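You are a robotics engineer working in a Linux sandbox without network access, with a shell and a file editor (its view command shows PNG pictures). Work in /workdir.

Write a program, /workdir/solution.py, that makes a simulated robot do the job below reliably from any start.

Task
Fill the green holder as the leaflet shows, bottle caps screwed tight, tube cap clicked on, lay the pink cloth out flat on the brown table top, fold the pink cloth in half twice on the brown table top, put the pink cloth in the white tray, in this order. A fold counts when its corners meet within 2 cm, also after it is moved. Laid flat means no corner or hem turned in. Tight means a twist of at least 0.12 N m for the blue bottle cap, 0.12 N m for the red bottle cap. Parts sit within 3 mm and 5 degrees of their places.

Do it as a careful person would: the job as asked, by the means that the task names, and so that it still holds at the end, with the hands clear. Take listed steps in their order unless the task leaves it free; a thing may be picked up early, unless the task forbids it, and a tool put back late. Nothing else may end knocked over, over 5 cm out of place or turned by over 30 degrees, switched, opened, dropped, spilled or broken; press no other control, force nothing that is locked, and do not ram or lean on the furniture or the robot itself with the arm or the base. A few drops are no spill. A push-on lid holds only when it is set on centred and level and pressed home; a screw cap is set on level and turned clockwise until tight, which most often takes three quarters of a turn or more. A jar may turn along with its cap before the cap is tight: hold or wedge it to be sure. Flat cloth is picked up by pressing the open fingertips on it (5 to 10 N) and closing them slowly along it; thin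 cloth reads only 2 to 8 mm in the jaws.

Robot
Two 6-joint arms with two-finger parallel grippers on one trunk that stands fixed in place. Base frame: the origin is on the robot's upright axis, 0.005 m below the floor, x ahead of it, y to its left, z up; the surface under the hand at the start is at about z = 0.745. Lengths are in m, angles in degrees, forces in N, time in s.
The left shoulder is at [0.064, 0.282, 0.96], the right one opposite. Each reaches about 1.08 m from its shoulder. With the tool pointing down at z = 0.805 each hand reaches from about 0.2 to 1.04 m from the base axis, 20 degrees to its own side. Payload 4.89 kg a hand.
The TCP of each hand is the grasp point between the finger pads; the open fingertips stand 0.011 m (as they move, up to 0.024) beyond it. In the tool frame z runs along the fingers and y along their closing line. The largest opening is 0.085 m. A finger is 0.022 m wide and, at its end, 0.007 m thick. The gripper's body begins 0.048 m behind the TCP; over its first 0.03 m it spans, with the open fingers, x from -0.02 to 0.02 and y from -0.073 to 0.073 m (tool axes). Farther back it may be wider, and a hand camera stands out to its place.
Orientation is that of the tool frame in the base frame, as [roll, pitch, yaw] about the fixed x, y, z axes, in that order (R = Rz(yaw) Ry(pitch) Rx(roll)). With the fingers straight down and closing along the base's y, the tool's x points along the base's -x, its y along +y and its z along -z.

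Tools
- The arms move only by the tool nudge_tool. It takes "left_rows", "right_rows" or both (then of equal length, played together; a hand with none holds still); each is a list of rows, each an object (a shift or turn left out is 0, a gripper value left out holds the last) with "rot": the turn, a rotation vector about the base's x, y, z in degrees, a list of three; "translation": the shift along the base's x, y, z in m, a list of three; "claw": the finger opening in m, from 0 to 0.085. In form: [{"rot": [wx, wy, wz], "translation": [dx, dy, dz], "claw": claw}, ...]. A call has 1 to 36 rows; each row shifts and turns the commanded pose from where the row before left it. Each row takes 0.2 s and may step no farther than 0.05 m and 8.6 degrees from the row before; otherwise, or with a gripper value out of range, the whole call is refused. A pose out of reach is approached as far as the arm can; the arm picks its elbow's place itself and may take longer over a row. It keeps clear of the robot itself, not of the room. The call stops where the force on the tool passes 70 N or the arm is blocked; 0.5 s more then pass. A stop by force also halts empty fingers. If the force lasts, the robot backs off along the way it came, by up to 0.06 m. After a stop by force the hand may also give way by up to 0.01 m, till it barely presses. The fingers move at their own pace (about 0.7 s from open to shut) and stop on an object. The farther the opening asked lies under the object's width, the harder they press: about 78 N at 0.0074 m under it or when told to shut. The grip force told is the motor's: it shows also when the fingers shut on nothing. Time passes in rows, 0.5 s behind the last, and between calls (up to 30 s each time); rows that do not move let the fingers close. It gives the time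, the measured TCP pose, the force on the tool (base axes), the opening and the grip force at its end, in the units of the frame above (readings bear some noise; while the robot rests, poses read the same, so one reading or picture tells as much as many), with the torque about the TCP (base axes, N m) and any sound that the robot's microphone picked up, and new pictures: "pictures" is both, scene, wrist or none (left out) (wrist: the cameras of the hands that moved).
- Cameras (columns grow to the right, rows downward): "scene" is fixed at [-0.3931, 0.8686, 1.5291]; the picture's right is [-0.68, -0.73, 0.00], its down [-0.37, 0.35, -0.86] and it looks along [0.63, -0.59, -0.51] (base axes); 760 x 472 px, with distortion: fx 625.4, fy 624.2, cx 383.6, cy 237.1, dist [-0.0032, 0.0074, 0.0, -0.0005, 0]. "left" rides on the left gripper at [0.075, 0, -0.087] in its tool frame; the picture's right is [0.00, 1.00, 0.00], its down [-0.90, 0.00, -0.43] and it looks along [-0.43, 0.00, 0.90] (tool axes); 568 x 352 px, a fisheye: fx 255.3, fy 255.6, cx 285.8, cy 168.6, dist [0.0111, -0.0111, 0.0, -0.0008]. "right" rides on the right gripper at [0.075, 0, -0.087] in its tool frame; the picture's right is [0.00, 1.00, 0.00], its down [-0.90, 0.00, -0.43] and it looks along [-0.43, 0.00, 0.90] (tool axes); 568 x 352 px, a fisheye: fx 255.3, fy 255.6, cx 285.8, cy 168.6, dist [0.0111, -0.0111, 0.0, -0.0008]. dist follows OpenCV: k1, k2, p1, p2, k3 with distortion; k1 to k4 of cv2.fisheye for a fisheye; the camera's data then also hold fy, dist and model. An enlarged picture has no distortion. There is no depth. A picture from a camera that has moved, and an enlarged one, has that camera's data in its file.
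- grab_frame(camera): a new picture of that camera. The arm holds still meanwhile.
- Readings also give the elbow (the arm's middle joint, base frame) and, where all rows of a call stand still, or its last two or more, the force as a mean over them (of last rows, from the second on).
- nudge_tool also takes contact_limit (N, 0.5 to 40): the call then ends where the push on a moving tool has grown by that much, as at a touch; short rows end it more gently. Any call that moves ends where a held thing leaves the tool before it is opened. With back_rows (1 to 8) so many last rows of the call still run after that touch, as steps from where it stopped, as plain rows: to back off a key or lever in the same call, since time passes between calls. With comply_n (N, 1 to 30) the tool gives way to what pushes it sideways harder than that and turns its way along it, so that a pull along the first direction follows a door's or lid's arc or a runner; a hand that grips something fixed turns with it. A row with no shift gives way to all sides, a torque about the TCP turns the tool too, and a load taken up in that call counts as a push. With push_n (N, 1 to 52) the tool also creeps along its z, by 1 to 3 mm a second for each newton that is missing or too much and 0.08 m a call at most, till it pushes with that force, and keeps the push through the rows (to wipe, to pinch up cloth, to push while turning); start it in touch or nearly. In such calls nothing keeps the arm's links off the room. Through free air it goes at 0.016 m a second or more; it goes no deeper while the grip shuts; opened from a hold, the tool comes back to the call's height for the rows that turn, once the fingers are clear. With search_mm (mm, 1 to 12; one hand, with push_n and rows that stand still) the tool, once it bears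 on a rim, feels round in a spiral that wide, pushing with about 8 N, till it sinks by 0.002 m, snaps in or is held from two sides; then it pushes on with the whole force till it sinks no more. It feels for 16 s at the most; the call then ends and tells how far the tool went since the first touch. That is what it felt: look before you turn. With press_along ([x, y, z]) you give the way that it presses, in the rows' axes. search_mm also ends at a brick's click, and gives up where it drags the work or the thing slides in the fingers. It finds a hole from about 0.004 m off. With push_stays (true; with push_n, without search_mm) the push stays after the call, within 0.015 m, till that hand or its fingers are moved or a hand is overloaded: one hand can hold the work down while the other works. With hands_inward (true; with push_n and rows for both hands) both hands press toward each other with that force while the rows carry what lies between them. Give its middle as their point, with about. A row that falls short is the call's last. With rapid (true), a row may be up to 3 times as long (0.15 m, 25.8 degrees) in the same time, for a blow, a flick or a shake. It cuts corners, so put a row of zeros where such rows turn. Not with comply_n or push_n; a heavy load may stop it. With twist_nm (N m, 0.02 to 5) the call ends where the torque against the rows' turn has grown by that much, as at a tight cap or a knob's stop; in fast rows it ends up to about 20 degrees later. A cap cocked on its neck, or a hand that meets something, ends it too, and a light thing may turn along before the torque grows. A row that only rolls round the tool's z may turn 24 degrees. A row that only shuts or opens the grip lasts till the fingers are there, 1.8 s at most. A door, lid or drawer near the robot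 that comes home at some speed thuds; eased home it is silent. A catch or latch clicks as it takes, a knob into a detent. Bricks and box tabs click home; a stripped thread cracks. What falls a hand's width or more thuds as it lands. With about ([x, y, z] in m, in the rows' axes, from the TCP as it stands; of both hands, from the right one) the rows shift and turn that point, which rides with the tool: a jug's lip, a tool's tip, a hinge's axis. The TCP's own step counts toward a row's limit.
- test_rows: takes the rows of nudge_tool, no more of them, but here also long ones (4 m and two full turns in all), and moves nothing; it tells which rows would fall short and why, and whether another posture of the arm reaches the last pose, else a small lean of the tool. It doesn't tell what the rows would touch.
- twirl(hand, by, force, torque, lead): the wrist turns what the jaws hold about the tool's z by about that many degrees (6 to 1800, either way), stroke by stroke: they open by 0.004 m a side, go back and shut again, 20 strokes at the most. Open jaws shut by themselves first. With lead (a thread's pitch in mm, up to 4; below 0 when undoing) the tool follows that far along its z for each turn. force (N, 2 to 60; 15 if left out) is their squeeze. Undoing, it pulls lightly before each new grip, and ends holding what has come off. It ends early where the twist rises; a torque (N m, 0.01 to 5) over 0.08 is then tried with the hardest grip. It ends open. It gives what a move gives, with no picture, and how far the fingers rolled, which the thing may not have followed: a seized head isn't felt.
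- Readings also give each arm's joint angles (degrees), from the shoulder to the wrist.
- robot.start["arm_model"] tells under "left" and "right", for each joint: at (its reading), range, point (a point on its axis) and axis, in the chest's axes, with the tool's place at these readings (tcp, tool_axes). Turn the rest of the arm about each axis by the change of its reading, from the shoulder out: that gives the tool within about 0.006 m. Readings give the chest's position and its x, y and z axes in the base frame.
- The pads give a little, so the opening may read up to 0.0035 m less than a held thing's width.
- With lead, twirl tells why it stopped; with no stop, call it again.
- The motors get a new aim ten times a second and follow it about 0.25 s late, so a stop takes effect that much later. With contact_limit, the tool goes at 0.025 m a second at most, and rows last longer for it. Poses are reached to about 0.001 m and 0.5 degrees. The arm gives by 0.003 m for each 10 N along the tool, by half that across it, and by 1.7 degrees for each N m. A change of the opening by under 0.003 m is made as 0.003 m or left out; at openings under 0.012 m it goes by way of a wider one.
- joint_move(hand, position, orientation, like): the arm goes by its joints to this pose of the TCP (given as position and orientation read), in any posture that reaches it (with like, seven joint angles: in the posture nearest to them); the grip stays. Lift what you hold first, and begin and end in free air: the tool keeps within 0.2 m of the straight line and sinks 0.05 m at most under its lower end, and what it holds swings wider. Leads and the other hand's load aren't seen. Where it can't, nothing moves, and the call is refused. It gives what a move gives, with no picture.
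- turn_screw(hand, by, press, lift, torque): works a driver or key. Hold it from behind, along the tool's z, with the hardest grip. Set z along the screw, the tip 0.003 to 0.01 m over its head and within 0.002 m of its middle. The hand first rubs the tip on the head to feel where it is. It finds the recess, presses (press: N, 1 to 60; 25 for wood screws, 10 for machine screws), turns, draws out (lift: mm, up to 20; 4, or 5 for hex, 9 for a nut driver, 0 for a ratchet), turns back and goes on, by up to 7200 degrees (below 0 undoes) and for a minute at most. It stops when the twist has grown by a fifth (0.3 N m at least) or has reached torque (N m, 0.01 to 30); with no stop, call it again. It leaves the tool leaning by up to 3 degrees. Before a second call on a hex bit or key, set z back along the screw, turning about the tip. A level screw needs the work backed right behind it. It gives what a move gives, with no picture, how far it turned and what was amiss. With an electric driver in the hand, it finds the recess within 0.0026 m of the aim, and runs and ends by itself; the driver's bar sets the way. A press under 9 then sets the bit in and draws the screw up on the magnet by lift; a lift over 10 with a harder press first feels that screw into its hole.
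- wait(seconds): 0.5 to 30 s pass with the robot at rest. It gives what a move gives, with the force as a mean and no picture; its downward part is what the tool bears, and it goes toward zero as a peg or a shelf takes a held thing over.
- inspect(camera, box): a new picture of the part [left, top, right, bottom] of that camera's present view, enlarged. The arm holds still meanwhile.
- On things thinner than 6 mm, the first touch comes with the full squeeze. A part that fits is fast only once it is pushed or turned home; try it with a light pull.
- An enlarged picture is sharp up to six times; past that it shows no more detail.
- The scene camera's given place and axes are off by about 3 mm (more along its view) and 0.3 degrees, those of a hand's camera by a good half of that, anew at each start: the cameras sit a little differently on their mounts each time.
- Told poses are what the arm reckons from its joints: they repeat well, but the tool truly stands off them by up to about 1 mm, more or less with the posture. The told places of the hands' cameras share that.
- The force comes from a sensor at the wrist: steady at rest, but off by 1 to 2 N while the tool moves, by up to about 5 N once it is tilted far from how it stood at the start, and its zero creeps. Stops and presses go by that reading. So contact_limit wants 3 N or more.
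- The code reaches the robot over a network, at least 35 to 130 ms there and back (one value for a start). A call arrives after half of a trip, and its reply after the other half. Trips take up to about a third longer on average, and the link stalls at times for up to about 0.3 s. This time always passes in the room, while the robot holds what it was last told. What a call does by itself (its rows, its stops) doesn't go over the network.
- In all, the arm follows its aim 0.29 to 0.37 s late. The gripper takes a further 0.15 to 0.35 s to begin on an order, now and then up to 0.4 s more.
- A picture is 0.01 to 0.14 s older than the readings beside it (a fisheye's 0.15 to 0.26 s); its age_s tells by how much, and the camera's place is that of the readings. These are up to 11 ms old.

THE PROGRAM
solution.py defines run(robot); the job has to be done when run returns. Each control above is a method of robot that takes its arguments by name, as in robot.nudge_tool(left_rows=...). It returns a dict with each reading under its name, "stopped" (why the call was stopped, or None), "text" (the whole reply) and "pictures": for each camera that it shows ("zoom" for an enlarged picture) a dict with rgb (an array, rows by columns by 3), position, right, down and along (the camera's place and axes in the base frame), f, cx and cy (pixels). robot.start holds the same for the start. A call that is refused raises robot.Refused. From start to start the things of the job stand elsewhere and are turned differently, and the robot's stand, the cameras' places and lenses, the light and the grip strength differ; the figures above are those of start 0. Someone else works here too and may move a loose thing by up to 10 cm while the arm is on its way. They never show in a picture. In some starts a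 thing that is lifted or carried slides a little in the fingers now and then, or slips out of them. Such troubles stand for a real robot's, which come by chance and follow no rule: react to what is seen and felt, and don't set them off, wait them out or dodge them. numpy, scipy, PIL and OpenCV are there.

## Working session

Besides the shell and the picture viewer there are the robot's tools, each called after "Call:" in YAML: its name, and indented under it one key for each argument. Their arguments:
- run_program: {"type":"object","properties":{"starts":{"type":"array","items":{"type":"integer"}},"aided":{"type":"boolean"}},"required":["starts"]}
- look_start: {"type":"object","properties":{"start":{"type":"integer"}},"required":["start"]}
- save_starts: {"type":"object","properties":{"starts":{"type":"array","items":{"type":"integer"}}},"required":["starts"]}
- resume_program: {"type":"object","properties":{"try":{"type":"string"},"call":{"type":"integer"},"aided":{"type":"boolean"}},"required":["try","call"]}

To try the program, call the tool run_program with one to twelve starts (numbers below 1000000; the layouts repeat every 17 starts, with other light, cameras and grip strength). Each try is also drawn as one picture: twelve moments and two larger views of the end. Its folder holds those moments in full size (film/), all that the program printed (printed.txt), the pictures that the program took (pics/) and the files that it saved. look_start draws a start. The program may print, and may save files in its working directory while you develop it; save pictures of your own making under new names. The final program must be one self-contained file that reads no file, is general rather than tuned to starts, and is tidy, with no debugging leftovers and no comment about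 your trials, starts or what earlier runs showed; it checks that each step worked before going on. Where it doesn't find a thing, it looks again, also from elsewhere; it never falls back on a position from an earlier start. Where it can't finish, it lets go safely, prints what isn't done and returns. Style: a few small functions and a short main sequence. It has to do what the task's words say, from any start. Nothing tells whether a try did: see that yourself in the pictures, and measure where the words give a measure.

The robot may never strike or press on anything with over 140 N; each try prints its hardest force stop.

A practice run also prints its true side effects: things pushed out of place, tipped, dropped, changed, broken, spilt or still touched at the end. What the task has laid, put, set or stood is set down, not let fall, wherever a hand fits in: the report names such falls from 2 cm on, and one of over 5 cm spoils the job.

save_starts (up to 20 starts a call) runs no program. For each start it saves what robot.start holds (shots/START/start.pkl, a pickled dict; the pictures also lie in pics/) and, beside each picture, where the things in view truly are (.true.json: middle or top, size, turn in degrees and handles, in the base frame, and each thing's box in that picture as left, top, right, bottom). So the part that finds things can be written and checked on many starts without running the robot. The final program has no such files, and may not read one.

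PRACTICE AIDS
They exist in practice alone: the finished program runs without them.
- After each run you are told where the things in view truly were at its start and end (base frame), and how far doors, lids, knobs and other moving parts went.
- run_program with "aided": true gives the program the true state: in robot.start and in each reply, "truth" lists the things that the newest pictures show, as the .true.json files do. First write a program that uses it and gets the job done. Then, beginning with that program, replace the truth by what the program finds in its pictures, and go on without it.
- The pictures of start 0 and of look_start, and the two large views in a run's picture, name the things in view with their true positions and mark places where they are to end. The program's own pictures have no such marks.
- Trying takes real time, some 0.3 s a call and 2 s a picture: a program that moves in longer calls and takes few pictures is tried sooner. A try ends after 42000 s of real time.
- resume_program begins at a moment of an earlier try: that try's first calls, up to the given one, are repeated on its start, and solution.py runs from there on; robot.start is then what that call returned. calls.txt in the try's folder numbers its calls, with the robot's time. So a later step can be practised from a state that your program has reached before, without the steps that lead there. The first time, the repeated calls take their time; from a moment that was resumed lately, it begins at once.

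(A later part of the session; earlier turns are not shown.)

```bash
cd /workdir && cat src/60_cloth.py src/70_spread.py
```

```text
# ---------------------------------------------------------------- the cloth's outline

SIDE = 0.3


@dataclass
class Corner:
    """A pointed place of the outline, with the straight stretches that leave it."""
    index: int
    p: np.ndarray
    inward: np.ndarray
    angle: float
    blunt: float
    runs: tuple

    @property
    def flaw(self):
        return abs(self.angle - 85) / 12 + self.blunt / 0.006 + sum(20 / len(run) for run in self.runs)


class Outline:
    """The cloth's edge as seen from above: anticlockwise points a millimetre apart."""

    def __init__(self, points):
        if np.sum(np.cross(points, np.roll(points, -1, axis=0))[:, 2]) < 0:
            points = points[::-1]
        loop = ndimage.gaussian_filter1d(points, 1.0, axis=0, mode="wrap")
        loop = np.r_[loop, loop[:1]]
        run = np.r_[0, np.cumsum(norm(np.diff(loop, axis=0)))]
        self.points = np.stack([np.interp(np.arange(0, run[-1], 0.001), run, axis) for axis in loop.T], axis=1)
        moments = cv2.moments(np.float32(self.points[:, :2] * 1000))
        self.open = moments["m00"] * 1e-6 / SIDE ** 2
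        self.centre = np.r_[np.array([moments["m10"], moments["m01"]]) / moments["m00"] / 1000, points[0, 2]]
        self.corners = self.find_corners()

    def box(self, table):
        """The frame and the two side lengths of the tightest rectangle round it, turned least from the table's."""
        middle, _, angle = cv2.minAreaRect(np.float32(self.points[:, :2]))
        frame = Pose(at_height(middle, table.p[2]), turn(Z, wrap(angle - heading(table.R[:, 0]), 90)) @ table.R)
        return frame, np.ptp(frame.inv()(self.points), axis=0)[:2]

    def tips(self, table):
        """The four outermost points, as [near, far] pairs for the left and for the right hand."""
        local = self.box(table)[0].inv()(self.points)
        return {hand: np.array([at_height(self.points[np.argmax(local @ (x, y, 0))], table.p[2]) for x in (-1, 1)])
                for hand, y in zip(HANDS, (1, -1))}

    def missing(self, *tips):
        """How much of a square corner's point is missing at the bluntest of some tips."""
        ways = [unit(at_height(tip - self.centre, 0)) for tip in tips]
        ends = [self.points[(self.points - tip) @ way > -0.015] @ np.cross(Z, way) for tip, way in zip(tips, ways)]
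        return max(0, max(map(np.ptp, ends)) / 2 - 0.015)

    def find_corners(self):
        ahead, behind = (unit(np.roll(self.points, n, axis=0) - self.points) for n in (-14, 14))
        bend = 180 - np.degrees(np.arctan2(np.cross(ahead, behind)[:, 2], np.sum(ahead * behind, axis=1))) % 360
        peaks = np.flatnonzero((bend > 40) & (bend == ndimage.maximum_filter1d(bend, 21, mode="wrap")))
        return sorted((self.corner_at(index) for index in peaks), key=lambda corner: corner.flaw)

    def corner_at(self, index):
        legs = [self.points[(index + way * np.arange(320)) % len(self.points)] for way in (1, -1)]
        ways = [unit(leg[18:26].mean(axis=0) - leg[4:12].mean(axis=0)) for leg in legs]
        feet = [leg[4:26].mean(axis=0) for leg in legs]
        along = np.linalg.lstsq(np.c_[ways[0], -ways[1]], feet[1] - feet[0], rcond=None)[0]
        blunt = norm(self.points - feet[0] - along[0] * ways[0]).min()
        point = feet[0] + along[0] * ways[0] if blunt < 0.004 else self.points[index]
        angle = np.degrees(np.arccos(np.clip(ways[0] @ ways[1], -1, 1)))
        return Corner(index, point, unit(ways[0] + ways[1]), angle, blunt, tuple(straight_part(leg) for leg in legs))

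    def whole_edges(self):
        """Pairs of square corners, anticlockwise, with a straight side of the cloth between them; the best first."""
        found = []
        for a, b in itertools.permutations([corner for corner in self.corners if 55 < corner.angle < 112], 2):
            side = np.roll(self.points, -a.index, axis=0)[:(b.index - a.index) % len(self.points)]
            bow, short = norm(np.cross(side - a.p, unit(b.p - a.p))).max(), SIDE - norm(b.p - a.p)
            if bow < 0.025 and -0.02 < short < 0.04:
                found.append((a.flaw + b.flaw + max(short, 0) / 0.015 + bow / 0.01, a, b))
        return [pair for _, *pair in sorted(found, key=lambda each: each[0])]


def straight_part(leg):
    """The start of a stretch of outline, up to its first kink or clear bend."""
    index = np.arange(16, len(leg) - 10)
    before, after = unit(leg[index] - leg[index - 10]), unit(leg[index + 10] - leg[index])
    overall = unit(leg[index] - leg[0])
    ends = (np.sum(before * after, axis=1) < np.cos(np.radians(24))) | (np.sum(overall * after, axis=1) < np.cos(np.radians(32)))
    return leg[:index[ends.argmax()] + 5] if ends.any() else leg


def cloth_in(view, z):
    pink = cv2.morphologyEx(view.mask("pink").astype(np.uint8), cv2.MORPH_OPEN, np.ones((3, 3), np.uint8))
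    found = outlines(pink, 400)
    if not found:
        raise Trouble("the pink cloth was not found")
    return Outline(view.on_plane(found[0], z + 0.002))


# ---------------------------------------------------------------- handling the cloth

FRONT = -0.348
LANE = -0.02
PINCH = 0.04
INSET = 0.032
ROUNDS = 20
FLAT = 0.95
BLUNT = 0.007
DIAGONAL = SIDE * 2 ** 0.5
# Ways of the fingertips, as (x, z) in the table's frame.
OVER_EDGE = ((-0.25, 0.31), (FRONT - 0.052, 0.3), (FRONT - 0.042, 0.05), (-0.2, 0.035))
TOWARD_ROBOT = ((-0.12, 0.32), (0.0, 0.31), (-0.02, 0.25), (-0.26, 0.04), (FRONT + 0.038, 0.004))


def at_least(pose, z):
    return pose.shifted(Z * max(0, z - pose.p[2]))


def apart(poses, by, up):
    """The hands' poses, lifted and drawn away from each other."""
    middle = np.mean([pose.p for pose in poses.values()], axis=0)
    return {hand: pose.shifted(unit(at_height(pose.p - middle, 0)) * by + Z * up) for hand, pose in poses.items()}


def park(rig, scene, *hands):
    aside = {"left": 0.36, "right": -0.36}
    clear = apart({hand: at_least(rig.pose(hand), scene.z + 0.17) for hand in HANDS}, 0.06, 0)
    rig.move_both({hand: (clear[hand], hand_down(scene.table([-0.33, aside[hand], 0.25]), 180)) for hand in hands})


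def look_down(rig, scene, hand, target, height, radius):
    rig.move(hand, at_least(rig.pose(hand), scene.z + 0.12), viewpoint(rig.arm[hand], target, height), claw=OPEN, rest=1)
    return picture(rig, hand, ring(target, radius))


def see_cloth(rig, scene, hand="left", whole=True, y=LANE):
    """The cloth's outline from above; from higher up if it does not show."""
    view = look_down(rig, scene, hand, scene.table([-0.16, y, 0]), 0.38, 0.25)
    with contextlib.suppress(Trouble):
        outline = cloth_in(view, scene.z)
        if not whole or view.holds(view.pixels(outline.points)).all():
            return outline
    return cloth_in(look_down(rig, scene, hand, scene.table([-0.16, y, 0]), 0.5, 0.45), scene.z)


def stance(rig, scene, hand, point, side):
    """The most upright pose with the fingertips at a point and the camera to a side, and what it costs."""
    for lean in (0, 10, -10, 20, -20, 30, -30, 40, -40):
        pose = hand_down(point, side, lean)
        pose = pose.shifted(0.009 * abs(np.sin(np.radians(lean))) * Z - pose.R[:, 2] * fingertip(0))
        if rig.arm[hand].reaches(pose) and all(scene.clearance(pose(hand_points(each))) > 0.005 for each in (PINCH, 0)):
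            return pose, abs(lean) + abs(rig.arm[hand].roll(pose)) / 20
    return None, np.inf


def courses(rig, scene, marks):
    """Poses for the hands through marks {hand: (fingertip point, heading of the pinched ridge)}; None if there are none."""
    options = {hand: [] for hand in marks[0]}
    for hand, flip in itertools.product(options, (0, 180)):
        poses, costs = zip(*(stance(rig, scene, hand, mark[hand][0], mark[hand][1] + flip) for mark in marks))
        if np.isfinite(sum(costs)):
            rolls = [rig.arm[hand].roll(pose) for pose in (rig.pose(hand),) * holds_cloth(rig, hand) + poses]
            options[hand] += [(np.mean(costs), poses)] * bool(np.all(abs(np.diff(rolls)) < 160))
    for choice in sorted(itertools.product(*options.values()), key=lambda choice: sum(cost for cost, _ in choice)):
        ways = {hand: poses for hand, (_, poses) in zip(options, choice)}
        if gets_through(rig, scene, ways):
            return ways
    return None


def approach(rig, scene, ways):
    """The stops by which the empty hands come to hover where their ways begin: they line up before they close in."""
    poses = {hand: way[0] for hand, way in ways.items()}
    return {hand: (rig.pose(hand),) * 4 if holds_cloth(rig, hand) else
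            (at_least(rig.pose(hand), scene.z + 0.12), rig.arm[hand].within_reach(wide), pose.shifted(Z * 0.08), pose.shifted(Z * 0.03))
            for (hand, pose), wide in zip(poses.items(), apart(poses, max(0, 0.11 - spacing(poses) / 2), 0.13).values())}


def spacing(poses):
    return norm(np.ptp([pose.p for pose in poses.values()], axis=0))


def gets_through(rig, scene, ways):
    return rig.can_move({hand: (*stops, *ways[hand]) for hand, stops in approach(rig, scene, ways).items()})


def holds_cloth(rig, *hands):
    return all(0.0007 < rig.width(hand) < 0.014 for hand in hands)


def touch_down(rig, scene, ways, opening):
    """Bring the empty hands down to where their ways begin; tells which hands these are."""
    if not ways:
        raise Trouble("the hands cannot get at the cloth")
    poses = {hand: way[0] for hand, way in ways.items() if not holds_cloth(rig, hand)}
    if rig.move_both({hand: stops for hand, stops in approach(rig, scene, ways).items() if hand in poses}, claw=opening):
        raise Trouble("the hands were stopped on their way to the cloth")
    rig.follow({hand: [pose.shifted(Z * 0.001)] for hand, pose in poses.items()}, step=0.005, contact_limit=8)
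    return list(poses)


def pinch(rig, scene, ways, inward=None):
    """Press the open fingertips on the cloth, shut them along it and lift it a little; a hand that misses goes inward."""
    for _ in range(3 if inward else 1):
        hands = touch_down(rig, scene, ways, PINCH)
        closing = [{}] * 3 + [{"claw": PINCH * share} for share in (3 / 4, 2 / 4, 1 / 4, 0)] + [{}] * 3
        rig.rows({hand: closing for hand in hands}, push_n=7)
        rig.follow({hand: [rig.pose(hand).shifted(Z * 0.015)] for hand in hands}, step=0.01, claw=0)
        if holds_cloth(rig, *ways):
            return
        ways = inward and {hand: [way[0].shifted(inward[hand] * 0.01), *way[1:]] for hand, way in ways.items()}
    raise Trouble("the cloth was not caught")


def draw(rig, ways, part=slice(None), **options):
    """Take the pinched cloth along a part of the ways."""
    stopped = rig.move_both({hand: way[part] for hand, way in ways.items()}, **options)
    if not holds_cloth(rig, *ways):
        raise Trouble("the cloth has slipped out")
    if stopped and "contact_limit" not in options:
        raise Trouble("the hands were stopped: " + stopped)


def smooth_off(rig, scene, *hands):
    """Open the fingers while they press on the cloth, so that they spread the pinched ridge again."""
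    rig.rows({hand: [{}] * 2 + [{"claw": (PINCH + 0.005) * share} for share in (1 / 3, 2 / 3, 1)] for hand in hands}, push_n=5)
    rig.follow({hand: [at_least(rig.pose(hand), scene.z + 0.09)] for hand in hands}, step=0.02)


def put_down(rig, scene):
    """Let down what a hand still holds of the cloth, on the free part of the table, and take the hands away."""
    for last, hand in enumerate(sorted(HANDS, key=lambda hand: holds_cloth(rig, hand))):
        if last and holds_cloth(rig, hand):
            way = [hand_down(scene.table(place), 180) for place in ((-0.19, 0.06, 0.33), (-0.17, -0.1, 0.045))]
            rig.move(hand, at_least(rig.pose(hand), scene.z + 0.15), *way, step=0.03)
        rig.grip([hand], PINCH)
        park(rig, scene, hand)


def abreast(scene, x, y, z, span, ridges, yaw=0.0):
    """A mark for both hands side by side, at a place in the table's frame."""
    frame = scene.table @ Pose([x, y, z], turn(Z, yaw))
    return {hand: (frame(Y * sign * span / 2), heading(frame.R[:, 0]) - sign * ridges) for hand, sign in zip(HANDS, (1, -1))}


def lay_out(rig, scene, grasp, ridges, places, span, y=LANE):
    """Lift the cloth by two points, pull it taut between them and draw it through places onto the table."""
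    left, right = (scene.table.inv()(grasp[hand][0]) for hand in HANDS)
    slack, (x, z) = min(norm(left - right), span) - 0.035, places[0]
    marks = [grasp, abreast(scene, *((left + right)[:2] / 4 + (x / 2, y / 2)), 0.17, slack, ridges, wrap(heading(left - right) - 90) / 2),
             abreast(scene, x, y, z, slack, ridges)] + [abreast(scene, x, y, z, span, ridges) for x, z in places]
    ways = courses(rig, scene, marks)
    pinch(rig, scene, ways, {hand: level(ridge) for hand, (_, ridge) in grasp.items()})
    draw(rig, ways, slice(1, 3))
    draw(rig, ways, slice(3, 4), step=0.004, contact_limit=4)
    short = {hand: rig.pose(hand).p - way[3].p + unit(way[2].p - way[3].p) * 0.001 for hand, way in ways.items()}
    draw(rig, {hand: [pose.shifted(short[hand]) for pose in way] for hand, way in ways.items()}, slice(4, None), step=0.03)


def at_corner(corner):
    return corner.p + corner.inward * INSET, heading(corner.inward)


def lay_by_edge(rig, scene, a, b):
    """Lay the cloth out by the corners of one side: up over the table's edge, or toward the robot."""
    if unit(b.p - a.p) @ scene.table.R[:, 1] > -0.3:
        lay_out(rig, scene, {"left": at_corner(b), "right": at_corner(a)}, 135, OVER_EDGE + ((-0.045, 0.004),), SIDE - 0.015)
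    else:
        lay_out(rig, scene, {"left": at_corner(a), "right": at_corner(b)}, 45, TOWARD_ROBOT, SIDE - 0.015)
    smooth_off(rig, scene, *HANDS)


def trail(rig, scene, outline):
    """Hang the cloth from the right hand by a corner, and trail it sideways onto the table."""
    park(rig, scene, "left")
    along = heading(scene.table.R[:, 1])
    for corner in outline.corners:
        point, ridge = at_corner(corner)
        marks = [(point, ridge), (at_height(point, scene.z + 0.15), along + wrap(ridge - along) / 2),
                 (scene.table([-0.21, 0.07, 0.44]), along), (scene.table([-0.18, -0.35, 0.04]), along)]
        ways = courses(rig, scene, [{"right": mark} for mark in marks])
        if ways:
            break
    pinch(rig, scene, ways, {"right": corner.inward})
    draw(rig, ways, slice(1, 3))
    rig.rows({"right": [{"translation": [0, 0, dz]} for dz in (-0.06, 0.06) * 2] + [{}] * 3}, rapid=True)
    draw(rig, ways, slice(3, 4), step=0.03)


def shake_out(rig, scene, outline):
    """Keep one corner in the right hand, and find the next one by way of a smooth triangle."""
    trail(rig, scene, outline)
    held = lambda: (rig.pose("right")(Z * fingertip(0)), heading(scene.table.R[:, 1]))
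    tip = max(see_cloth(rig, scene, whole=False).corners, key=lambda corner: norm(corner.p - held()[0]))
    run = max(tip.runs, key=len)
    point = run[min(len(run) - 15, 60)]
    inward = unit(at_height(held()[0] - point, 0))
    grasp = {"left": (point + inward * INSET, heading(inward)), "right": held()}
    lay_out(rig, scene, grasp, 90, OVER_EDGE + ((-0.06, 0.035),), 0.38, LANE - 0.05)
    smooth_off(rig, scene, "left")
    corners = [corner for corner in see_cloth(rig, scene, whole=False).corners if 0.235 < norm(corner.p - held()[0]) < 0.31]
    if not corners:
        raise Trouble("the next corner of the cloth does not show")
    corner = min(corners, key=lambda corner: corner.p @ scene.table.R[:, 0] + 0.01 * corner.flaw)
    lay_out(rig, scene, {"left": at_corner(corner), "right": held()}, 45, TOWARD_ROBOT, SIDE - 0.015)
    smooth_off(rig, scene, *HANDS)


def diagonals(tips):
    """Both diagonals as (left end, right end), the shorter one first."""
    return sorted(zip(tips["left"], tips["right"][::-1]), key=lambda ends: norm(ends[0] - ends[1]))


def stretch(rig, scene, outline, left, right):
    """Draw two opposite corners apart under the shut fingertips, which squares the cloth, and stroke their points flat."""
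    outward = {"left": unit(left - right), "right": unit(right - left)}
    spots = {hand: end - outward[hand] * 0.024 for hand, end in zip(HANDS, (left, right))}
    touch_down(rig, scene, courses(rig, scene, [{hand: (spot, heading(spot - rig.arm[hand].base)) for hand, spot in spots.items()}]), 0)
    each = (DIAGONAL + 0.004 - norm(left - right)) / 2
    rig.rows({hand: [{}] * 2 + [{"translation": (outward[hand] * each / 4).tolist()}] * 4 for hand in HANDS},
             push_n=5, press_along=[0, 0, -1])
    for hand, end in zip(HANDS, (left, right)):
        stroke = [Z * 0.003] + [outward[hand] * (0.018 + outline.missing(end)) / 3] * 3 + [Z * -0.003]
        rig.rows({hand: [{"translation": shift.tolist()} for shift in stroke]})
    rig.follow({hand: [at_least(rig.pose(hand), scene.z + 0.09)] for hand in HANDS}, step=0.02)


def spread_cloth(rig, scene):
    """Lay the cloth out till its whole square shows; a point that stays bent through two layings is stroked out."""
    reached, bent = 0.0, 0
    for attempt in range(ROUNDS):
        park(rig, scene, "right")
        outline = see_cloth(rig, scene)
        edges = outline.whole_edges() if outline.open > min(reached + 0.05, 0.75) else []
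        short, long = diagonals(outline.tips(scene.table))
        skew, missing = norm(np.subtract(*long)) - norm(np.subtract(*short)), outline.missing(*short, *long)
        square = len(edges) >= 4 and outline.open > 0.84 and missing < BLUNT
        if square and outline.open > FLAT - 0.0015 * attempt and skew < 0.007 + 0.0003 * attempt:
            return outline
        reached = outline.open if edges else 0.0
        bent = bent % 2 + 1 if outline.open > 0.84 and BLUNT <= missing < 0.02 else 0
        try:
            if square or bent == 2:
                stretch(rig, scene, outline, *(short if square or outline.missing(*short) >= BLUNT else long))
            elif edges:
                lay_by_edge(rig, scene, *edges[0])
            else:
                shake_out(rig, scene, outline)
        except Trouble as trouble:
            print("Trying again:", trouble)
            put_down(rig, scene)
    raise Trouble("the pink cloth does not lie flat")
```

```bash
cd /workdir && cat src/80_fold.py src/90_run.py
```

```text
# ---------------------------------------------------------------- folding the cloth and putting it away

HALF = SIDE / 2
OVERHANG = 0.01
BITE = 0.02
SPINE = FRONT + 0.01
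CLOSE = HALF / 2 - 0.02
# Where the first crease is laid: facing the tray, with its near end just over the table's edge.
CREASE = Pose([FRONT - OVERHANG + HALF - 0.003, -0.035, 0], turn(Z, 90))
# Ways of the fingertips, as (x, z, lean of the wrists toward -x): from the crease, the strip's far end, the tray's middle.
LAYING = ((0.17, 0.15, 12), (0.14, 0.12, 16), (0.03, 0.025, 32), (0, 0.012, 32))
DRAWING = ((-0.231, 0.115, 25), (-0.17, 0.115, 5), (-0.115, 0.085, -10))
FOLDING = ((-0.025, 0.045, -25), (-0.006, 0.027, -25))
INTO_TRAY = ((0.09, 0.175, 12), (0.09, 0.149, 12), (0.07, 0.119, 16), (-0.025, 0.031, 32), (-0.055, 0.018, 32))
# The same from the table's edge.
LIFTING = ((0.02, 0.05, 35), (0.08, 0.12, 20), (0.11, 0.175, 12))


def tip_at(point, R):
    return Pose(point - R[:, 2] * fingertip(0), R)


def side_by_side(frames, half=CLOSE):
    """Ways for both hands, to either side of frames, with the jaws across x; close together they lean apart."""
    tools = {side: hand_down(Y, 90 * side, -9) if half < 0.08 else hand_down(Y, 90) for side in (1, -1)}
    return {hand: [frame @ tip_at(Y * side * half, tools[side].R) for frame in frames] for hand, side in zip(HANDS, tools)}


def leaning(frame, x, z, lean):
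    return frame @ Pose([x, 0, z], turn(Y, -lean))


def both_reach(rig, frame, half=CLOSE):
    return all(rig.arm[hand].reaches(pose) for hand, (pose,) in side_by_side([frame], half).items())


def along(rig, frame, places, half=CLOSE):
    """Frames for hands side by side through places, with the wrists drawn back as far as their reach asks."""
    options = ([leaning(frame, x, z, each) for each in range(lean, 50, 3)] for x, z, lean in places)
    return [next((each for each in leant if both_reach(rig, each, half)), leant[-1]) for leant in options]


def release(rig, scene, opening, *away):
    """Open both hands, take them off the cloth by way of the given shifts, and park them."""
    rig.grip(HANDS, opening)
    rig.follow({hand: [rig.pose(hand).shifted(by) for by in away] for hand in HANDS}, step=0.015)
    park(rig, scene, *HANDS)


def neat(scene, outline, longest, least):
    """The outline, if no layer sticks out of the rectangle that a fold should leave, and it fills that rectangle."""
    if np.any(outline.box(scene.table)[1] > longest) or outline.open < least:
        raise Trouble("the corners of the folded cloth do not meet")
    return outline


def first_fold(rig, scene, outline):
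    """Lift the cloth by its middle line till both halves hang together, and lay them down."""
    left, right = (tips.mean(axis=0) for tips in outline.tips(scene.table).values())
    line, end = Pose((left + right) / 2, turn(Z, heading(left - right) - 90)), scene.table @ CREASE
    half = norm(left - right) / 2 - 0.024
    laying = along(rig, end, LAYING, half)
    turning = [line.shifted(Z * 0.16).toward(laying[0], share) for share in (0, 0.25, 0.5, 0.75)]
    ways = side_by_side([line] + turning + laying, half)
    pinch(rig, scene, gets_through(rig, scene, ways) and ways)
    draw(rig, ways, slice(1, 6), step=0.02, degrees=6, rest=2)
    draw(rig, ways, slice(6, None), step=0.02)
    release(rig, scene, 0.016, end.R @ (-0.038, 0, 0.003), end.R @ (-0.038, 0, 0.08))
    return neat(scene, see_cloth(rig, scene), (0.309, 0.157), 0.465)


def take_at_edge(rig, scene, end, onward):
    """Pin all layers near their end with the upper fingers, ease them just over the table's edge, and shut the jaws there."""
    pinning = lambda lean, opening: leaning(end, BITE, 0.004, lean) @ Pose([-opening / 2, 0, fingertip(opening) - fingertip(0)])
    inside = scene.table.inv()(end.p)[0] - FRONT
    slide = end.R[:, 0] * min(0, -OVERHANG - inside)
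    for lean in (45, 40, 35, 30):
        spans = np.linspace(BITE + max(inside, 0) + 0.008, BITE + min(inside, -OVERHANG) + 0.001, 7)
        openings = np.clip(spans / np.cos(np.radians(lean)), 0.013, OPEN).tolist()
        ways = side_by_side([pinning(lean, openings[0]), pinning(lean, openings[0]).shifted(slide)] + onward)
        if gets_through(rig, scene, ways):
            break
    else:
        raise Trouble("the hands cannot get at the table's edge")
    touch_down(rig, scene, ways, openings[0])
    rig.rows({hand: [{}] + [{"translation": (slide / 6).tolist()}] * 6 for hand in HANDS}, push_n=2, press_along=[0, 0, -1])
    closing = side_by_side([pinning(lean, each) for each in openings] + [pinning(lean, openings[-1]).shifted(Z * 0.007)])
    rig.rows({hand: [{**row, "claw": claw} for row, claw in zip([{}] + rows_along(way), openings[1:] + openings[-1:] + [0.0])] + [{}] * 4
              for hand, way in closing.items()})
    return {hand: way[2:] for hand, way in ways.items()}


def near_end(scene, outline):
    """A frame in the middle of the folded cloth's near end, lined up on its open side."""
    left, right = (scene.table.inv()(tips[0]) for tips in outline.tips(scene.table).values())
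    return scene.table @ Pose([(left[0] + right[0]) / 2, left[1] - HALF / 2, 0])


def second_fold(rig, scene, outline):
    """Lift the strip's near end, draw its middle up to the table's edge, and lay that end on the far one."""
    near = near_end(scene, outline)
    far = near @ Pose(X * (SPINE + HALF - scene.table.inv()(near.p)[0]))
    left, right = (near.inv()(tips) for tips in outline.tips(scene.table).values())
    ways = take_at_edge(rig, scene, near, along(rig, far, DRAWING))
    draw(rig, ways, slice(1), step=0.014, degrees=5)
    draw(rig, ways, slice(1, None), step=0.014, degrees=5, rest=1)
    seen = far.inv()(cloth_in(picture(rig, "left", ring(far(Y * HALF / 2), 0.06)), scene.z + 0.004).points)
    corner = Pose(at_height(seen[np.argmax(seen @ (1, 1, 0))], 0), turn(Z, sum(heading(end) - 90 for end in left - right)))
    draw(rig, side_by_side(along(rig, far @ corner @ Pose([left[0, 0] - BITE, -HALF / 2, 0]), FOLDING)), step=0.014, degrees=5)
    release(rig, scene, 0.05, Z * 0.06)
    return neat(scene, see_cloth(rig, scene), (0.161, 0.165), 0.235)


def find_tray(rig, scene):
    for x, height in ((-0.17, 0.38), (-0.1, 0.5), (-0.22, 0.5)):
        view = look_down(rig, scene, "right", scene.table([x, TRAY_Y + 0.03, 0]), height, height * 0.8)
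        for patch in outlines(view.mask("white"), 2000):
            frame, sides = Outline(view.on_plane(patch, scene.z + TRAY_RIM)).box(scene.table)
            if np.all(abs(sides - TRAY) < 0.025):
                return frame
    raise Trouble("the white tray was not found")


def slide_tray(rig, scene, to):
    """Take the tray by its near rim and slide it to a place."""
    hold = tip_at(np.array([0.003 - TRAY / 2, 0, 0.008]), hand_down(Y, -90).R)
    for _ in range(3):
        if norm(scene.tray.p - to.p) < 0.012:
            return
        rig.move("right", (scene.tray @ hold).shifted(Z * 0.05), claw=0.03)
        rig.move("right", scene.tray @ hold, step=0.006, contact_limit=6)
        rig.grip(["right"], 0.002)
        rig.move("right", to @ hold, step=0.012)
        rig.grip(["right"], 0.03)
        scene.tray = find_tray(rig, scene)


def put_away(rig, scene, outline):
    """Draw the tray within reach of both hands, lay the stack in it by its spine, and put the tray back."""
    home = scene.tray = find_tray(rig, scene)
    places = [home.toward(scene.table @ Pose([-0.215, -0.21, 0]), share) for share in np.linspace(0, 1, 6)]
    try:
        slide_tray(rig, scene, next((each for each in places if both_reach(rig, leaning(each, 0.095, 0.175, 27))), places[-1]))
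        spine = near_end(scene, outline)
        ways = take_at_edge(rig, scene, spine, along(rig, spine, LIFTING) + along(rig, scene.tray @ Pose(Y * 0.008), INTO_TRAY))
        draw(rig, ways, slice(4), step=0.02, degrees=6, rest=2)
        draw(rig, ways, slice(4, None), step=0.015)
        release(rig, scene, 0.016, scene.tray.R @ (-0.022, 0, 0.006), scene.tray.R @ (-0.024, 0, 0.08))
    finally:
        put_down(rig, scene)
        slide_tray(rig, scene, home)
    outline = neat(scene, see_cloth(rig, scene, "right", y=TRAY_Y), (0.165, 0.17), 0.225)
    if abs(scene.tray.inv()(outline.points)[:, :2]).max() > TRAY / 2:
        raise Trouble("the cloth is not inside the tray")


def fold_away(rig, scene):
    """Spread, fold and put away the cloth; what goes wrong on the way is begun again from the flat cloth."""
    scene.cloth = scene.cloth[:0]
    for _ in range(6):
        outline = spread_cloth(rig, scene)
        try:
            return put_away(rig, scene, second_fold(rig, scene, first_fold(rig, scene, outline)))
        except Trouble as trouble:
            print("Trying again:", trouble)
            put_down(rig, scene)
    raise Trouble("the pink cloth does not lie folded in the tray")


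# ---------------------------------------------------------------- the job

def run(robot):
    rig, scene = Rig(robot), None
    undone = ["fill the holder", "spread, fold and put away the cloth"]
    try:
        scene = find_scene(rig)
        for step in (fill_holder, fold_away):
            step(rig, scene)
            undone.pop(0)
    except (Trouble, robot.Refused) as trouble:
        print(f"Stopped, because {trouble}. Not done: {'; '.join(undone)}.")
    if scene:
        put_down(rig, scene)
```

```bash
cd /workdir && cat exp/dbg.py exp/c0.py exp/h1.py exp/rel.py exp/cap.py exp/zz.py b.sh; cat cs.py; cat sh.py
```

```text
# ---------------------------------------------------------------- dev helpers
import pickle, time, sys
np.set_printoptions(precision=4,suppress=True,linewidth=200)
_log=open('log.txt','w'); _t0=time.time(); _n=[0]
def log(*a):
    print(f'[{_n[0]}]',*a,file=_log,flush=True)
_call=Rig.call
def _logged(self,control,**kw):
    r=_call(self,control,**kw); _n[0]+=1
    extra=[l for l in r['text'].split('\n') if not l.startswith(('left_','right_','chest','time','left joints','right joints','truth')) and 'has an f, cx' not in l]
    if control not in('inspect','grab_frame'):
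        hs=[h for h in HANDS if h+'_rows' in kw or kw.get('hand')==h] or HANDS
        o={k:v for k,v in kw.items() if not k.endswith('_rows')}
        log('   ',f"t={r['time']} w={time.time()-_t0:.0f}",control[:5],o or '',*[f"{h[0]}:{r[h+'_position']} {r[h+'_orientation']} F{r[h+'_wrist_force']} T{r[h+'_wrist_torque']} w{r[h+'_gripper_width']} g{r[h+'_grip_force']}" for h in hs],[e[:150] for e in extra] or '')
    return r
Rig.call=_logged
def truth(rig,name):
    for t in rig.reading.get('truth',[]):
        if t['name']==name: return t
def cloth_truth(rig,T=None,tag=''):
    t=truth(rig,'pink cloth')
    if t: log('CLOTH',tag,(np.round(T.inv()(t['own_corners']),3).tolist() if T else t['own_corners']),t['lies_open'],t['top_z'])
    return t
def true_table(rig):
    for cam in ('right','left','scene',None):
        t=truth(rig,'white tray')
        if t: break
        rig.call('grab_frame',camera=cam)
    R=turn(Z,t['yaw']+90)
    return Pose(np.r_[t['centre'][:2],t['foot_top_z'][0]]+R@[0.15,0.33,0],R)
MOUNT0=Pose([0.075,0,-0.087],np.c_[[0,1,0],unit([-0.9026,0,-0.4305]),unit([-0.4305,0,0.9026])])
def looking(cam_pos,along,right):
    a=unit(along); r=np.array(right,float); r=unit(r-a*(r@a))
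    return Pose(cam_pos,np.c_[r,np.cross(a,r),a])@MOUNT0.inv()
def zoom(rig,h,box=(150,40,420,250),name=None):
    z=rig.call('inspect',camera=h,box=list(box))['pictures']['zoom']
    if name: cv2.imwrite(name+'.png',z['rgb'][...,::-1])
    return z
_views=[]
_vinit=View.__init__
def _vsave(self,rig,hand,pic):
    browns=dict(rig.browns)
    _vinit(self,rig,hand,pic)
    d=dict(hand=hand,pic={k:(np.array(v) if k=='rgb' else v) for k,v in pic.items()},reading={k:v for k,v in rig.reading.items() if k not in('pictures','arm_model')},call=_n[0]+0,browns=browns,mount={h:(m.p,m.R) for h,m in rig.mount.items()})
    self.id=len(_views); _views.append(0)
    d['pic']['rgb']=cv2.imencode('.png',d['pic']['rgb'])[1]
    pickle.dump(d,open(f'view{self.id:03d}.pkl','wb'))
View.__init__=_vsave

_cm=Rig.can_move
def _cm2(self,stops):
    tr_=self.robot.test_rows; seen=[]
    class P:
        Refused=self.robot.Refused
        def test_rows(_,**k):
            r=tr_(**k); _n[0]+=1; seen.append(r['text']); return r
    real,self.robot=self.robot,P()
    try: ok=_cm(self,stops)
    finally: self.robot=real
    if not ok: log('NOGO',seen[0][:200].replace('\n',' ') if seen else 'hand gap')
    return ok
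Rig.can_move=_cm2

_S=[None]
def fake_scene(rig):
    T=true_table(rig); sc=Scene(T@TABLE_FROM_HOLDER.inv()); _S[0]=sc
    pickle.dump((T.p,T.R),open('T.pkl','wb')); log('TABLE',repr(T.p),heading(T.R[:,0])); return sc
def given_scene(p,yaw):
    _S[0]=Scene(Pose(p,turn(Z,yaw))@TABLE_FROM_HOLDER.inv()); return _S[0]
_ci=cloth_in
def cloth_in(v,z):
    o=_ci(v,z); T=_S[0].table
    im=np.ascontiguousarray(v.rgb[...,::-1]).astype(np.uint8)
    if o:
      for c in o.corners:
        u=v.pixels(c.p).round().astype(int); cv2.circle(im,tuple(map(int,u)),5,(0,0,255),1); cv2.putText(im,f'{c.flaw:.1f}',(int(u[0])+5,int(u[1])),0,0.6,(0,255,255),2)
      log('OUTLINE v',v.id,'area',round(o.open,3),'edges',[round(float(norm(a.p-b.p)),3) for a,b in o.whole_edges()],[(T.inv()(c.p)[:2].round(3).tolist(),round(c.angle),round(float(c.blunt)*1000,1),[len(r) for r in c.runs]) for c in o.corners[:5]])
    cv2.imwrite(f'c{v.id:03d}.jpg',im)
    return o
_sc=see_cloth
def see_cloth(rig,scene,*a,**k):
    _S[0]=scene; o=_sc(rig,scene,*a,**k); cloth_truth(rig,scene.table); return o
def _wrapf(name):
    f=globals()[name]
    def g(*a,**k):
        log('>>',name); return f(*a,**k)
    globals()[name]=g
for _nm in ('lay_by_edge','shake_out','lay_out'): _wrapf(_nm)
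_pinch=pinch
def pinch(rig,scene,ways,*a,**k):
    try: _pinch(rig,scene,ways,*a,**k)
    finally: log('PINCH',[(h,rig.width(h),rig.reading[h+'_grip_force'],round(float(norm(rig.force(h))),1),round(rig.arm[h].roll(p[0])),round(np.degrees(np.arccos(min(1,-p[0].R[2,2]))))) for h,p in (ways or {}).items()])
_draw=draw
SNAP=[False]
def draw(rig,ways,part=slice(None),**k):
    if SNAP[0]: k['pictures']='scene'
    try: return _draw(rig,ways,part,**k)
    finally:
        if 'contact_limit' in k: log('TAUT',round(float(norm(rig.pose('left')(Z*.0245)-rig.pose('right')(Z*.0245))),3),round(float(norm(rig.force('left'))),1))
        if max(norm(rig.force(h)) for h in ways)>8: log('FORCE',[rig.force(h) for h in ways])
def _after(name,fn):
    f=globals()[name]
    def g(*a,**k):
        log('>>',name)
        try: return f(*a,**k)
        finally: fn(*a)
    globals()[name]=g
_fs=find_scene
def find_scene(rig):
    s=_fs(rig); log('TABLE',s.table.p.round(5).tolist(),round(heading(s.table.R[:,0]),2),'mount',rig.mount['left'].p.round(5).tolist()); _S[0]=s; return s
def _kitend(rig,scene):
    rig.call('grab_frame',camera='scene')
    for th in scene.things.values(): tr(rig,th,'end')
    log('KIT DONE',rig.reading['time'])
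_after('fill_holder',_kitend)
_after('spread_cloth',lambda rig,s: log('FLAT',rig.reading['time']))
_after('stretch',lambda *a:0)
_neat=neat
def neat(scene,o,longest,least):
    log('STEP',{.465:'first_fold',.235:'second_fold',.22:'prescoop'}.get(least,'tray'),0,o.box(scene.table)[1],round(o.open,3)); return _neat(scene,o,longest,least)
_after('take_at_edge',lambda rig,*a: log('SCOOPW',f"{rig.width('left')},{rig.width('right')}"))
_after('slide_tray',lambda rig,s,to: log('TRAY',s.table.inv()(s.tray.p),s.table.inv()(to.p),truth(rig,'white tray') and s.table.inv()(truth(rig,'white tray')['centre'])))
for _nm in ('uncover','drag_free','seek','plan_aside'): _wrapf(_nm)
_sa=seek_askew
def seek_askew(rig,scene,thing,spot):
    r=_sa(rig,scene,thing,spot); log('ASKEW',thing.name,'v',len(_views)-2,spot,ps(r[0]),round(r[1],2)); tr(rig,thing); return r
_z0=[]
def rel(rig,tag,fresh=False):
    if fresh: rig.call('grab_frame',camera='left')
    t=truth(rig,'pink cloth')
    if not t or 'own_corners' not in t: return
    c=_S[0].table.inv()(t['own_corners'])
    if tag=='fold2': _z0[:]=[np.argsort(c[:,2])]
    if tag=='fold1':
        o=np.argsort(c[:,0]); p=[c[o[:2]],c[o[2:]]]; p=[q[np.argsort(q[:,2])] for q in p]
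        log('REL',tag,[((q[1]-q[0])*1000).round().astype(int).tolist() for q in p],'near',p[0].mean(0)[:2]); return
    d=((c-c.mean(0))*1000)[_z0[0]]; log('REL',tag,d.round().astype(int).tolist(),'max',round(1000*norm(c[:,None]-c).max()),c.mean(0)[:2]); return c
_neat2=neat
_R=[None]
def neat(scene,o,longest,least):
    rel(_R[0],{.465:'fold1',.235:'fold2'}.get(least,'tray')); return _neat2(scene,o,longest,least)
_ri=Rig.__init__
def _rinit(self,robot): _ri(self,robot); _R[0]=self
Rig.__init__=_rinit
_rr=Rig.rows
def _rows(self,rows,**k):
    r=_rr(self,rows,**k)
    if k.get('push_n')==2:
        log('LEAN',round(np.degrees(np.arccos(-self.pose('left').R[2,2]))))
        if _z0 and 'truth' in self.reading: rel(self,'slid',True)
    return r
Rig.rows=_rows
CAP=[1300]
_cc=Rig.call
class TimeUp(Exception): pass
def _capped(self,control,**kw):
    if self.reading['time']>CAP[0]: raise TimeUp()
    return _cc(self,control,**kw)
Rig.call=_capped
_run=run
def run(robot):
    try: _run(robot)
    except Exception:
        import traceback; log('CRASH',traceback.format_exc())
#!/bin/bash
cd /workdir; cat src/*.py exp/dbg.py "$@" exp/zz.py > solution.py; python3 -m py_compile solution.py; python3 chk.py; date
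import re,glob,sys,numpy as np
# cs.py RUNGLOB : cloth summary
for f in sorted(glob.glob('runs/'+sys.argv[1]+'/log.txt')):
    out=[];last=None
    for l in open(f):
        n=l.split(']')[0][1:]
        m=re.search(r'CLOTH .*?(\[\[.*\]\]) ([\d.]+)',l)
        if m: last=np.array(eval(m[1]))
        if 'TABLE' in l: out.append(l.split('TABLE')[1].strip()[:7])
        if 'KIT DONE' in l: out.append(f'KIT@{n}')
        m=re.search(r'OUTLINE v (\d+) area ([\d.]+) edges (\[.*?\])',l)
        if m: out.append(f'{float(m[2]):.2f}e{len(eval(m[3]))}')
        if '>> lay_by' in l: out.append('EDGE')
        if '>> shake' in l: out.append('SHAKE')
        if '>> stretch' in l: out.append('STR')
        if 'PRINT' in l and any('KIT' in o for o in out): out.append('!'+l.strip()[-14:])
        if 'SCOOPW' in l: out.append('w'+l.split()[2])
        if 'CRASH' in l: out.append('CRASH')
        if ' FLAT' in l:
            d=np.linalg.norm; out.append(f'FLAT@{n}(skew {1000*(d(last[0]-last[2])-d(last[1]-last[3])):.0f})')
        if ' REL ' in l and 'slid' not in l: out.append(f'\n     @{n} '+l.split('REL')[1].strip().replace(', ',','))
        if 'REL slid' in l: out.append('slid'+re.search(r'max (\d+)',l)[1])
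        if ' LEAN' in l: out.append('L'+l.split()[2])
        if ' STEP' in l: out.append('box'+re.sub(r'\s+',' ',l.split(' 0 ',1)[1].strip()))
    print(f[5:-8],*out)
import re,glob,sys,numpy as np
d=np.linalg.norm
for f in sorted(sum((glob.glob('runs/'+g+'/log.txt') for g in sys.argv[1:]),[])):
    parts=open(f).read().split('>> shake_out')[1:]
    for n,s in enumerate(parts[:int(__import__('os').environ.get('N',3))]):
        O=re.findall(r'OUTLINE v (\d+) area ([\d.]+) edges \[.*?\] (\[.*\])\n\[\d+\] CLOTH +(\[\[.*\]\])',s)[:3]
        if not O: continue
        pr=re.search(r'PRINT Trying again: (.*)',s.split('>> lay_by')[0].split('>> stretch')[0])
        C=np.array(eval(O[0][3]))[:,:2]; h=np.array([-.18,-.35]); cs=np.array([c[0] for c in eval(O[0][2])]); tip=cs[d(cs-h,axis=1).argmax()]
        k=d(C-h,axis=1).argmin(); out=f"{f[5:-8]:13} #{n} v{O[0][0]} held {d(C[k]-h):.2f} L {d(tip-h):.2f} tip {tip[0]:.2f} err {d(C[(k+2)%4]-tip):.3f} taut {' '.join(re.findall(r'TAUT (....)',s)[:2 if not pr else 1])}"
        out+=' w '+' '.join(f'{1000*float(x):.1f}' for x in re.findall(r"PINCH \[\('\w+', ([\d.]+)",s)[:3])
        print(out,'->',pr[1][-18:] if pr else O[-1][1])
```

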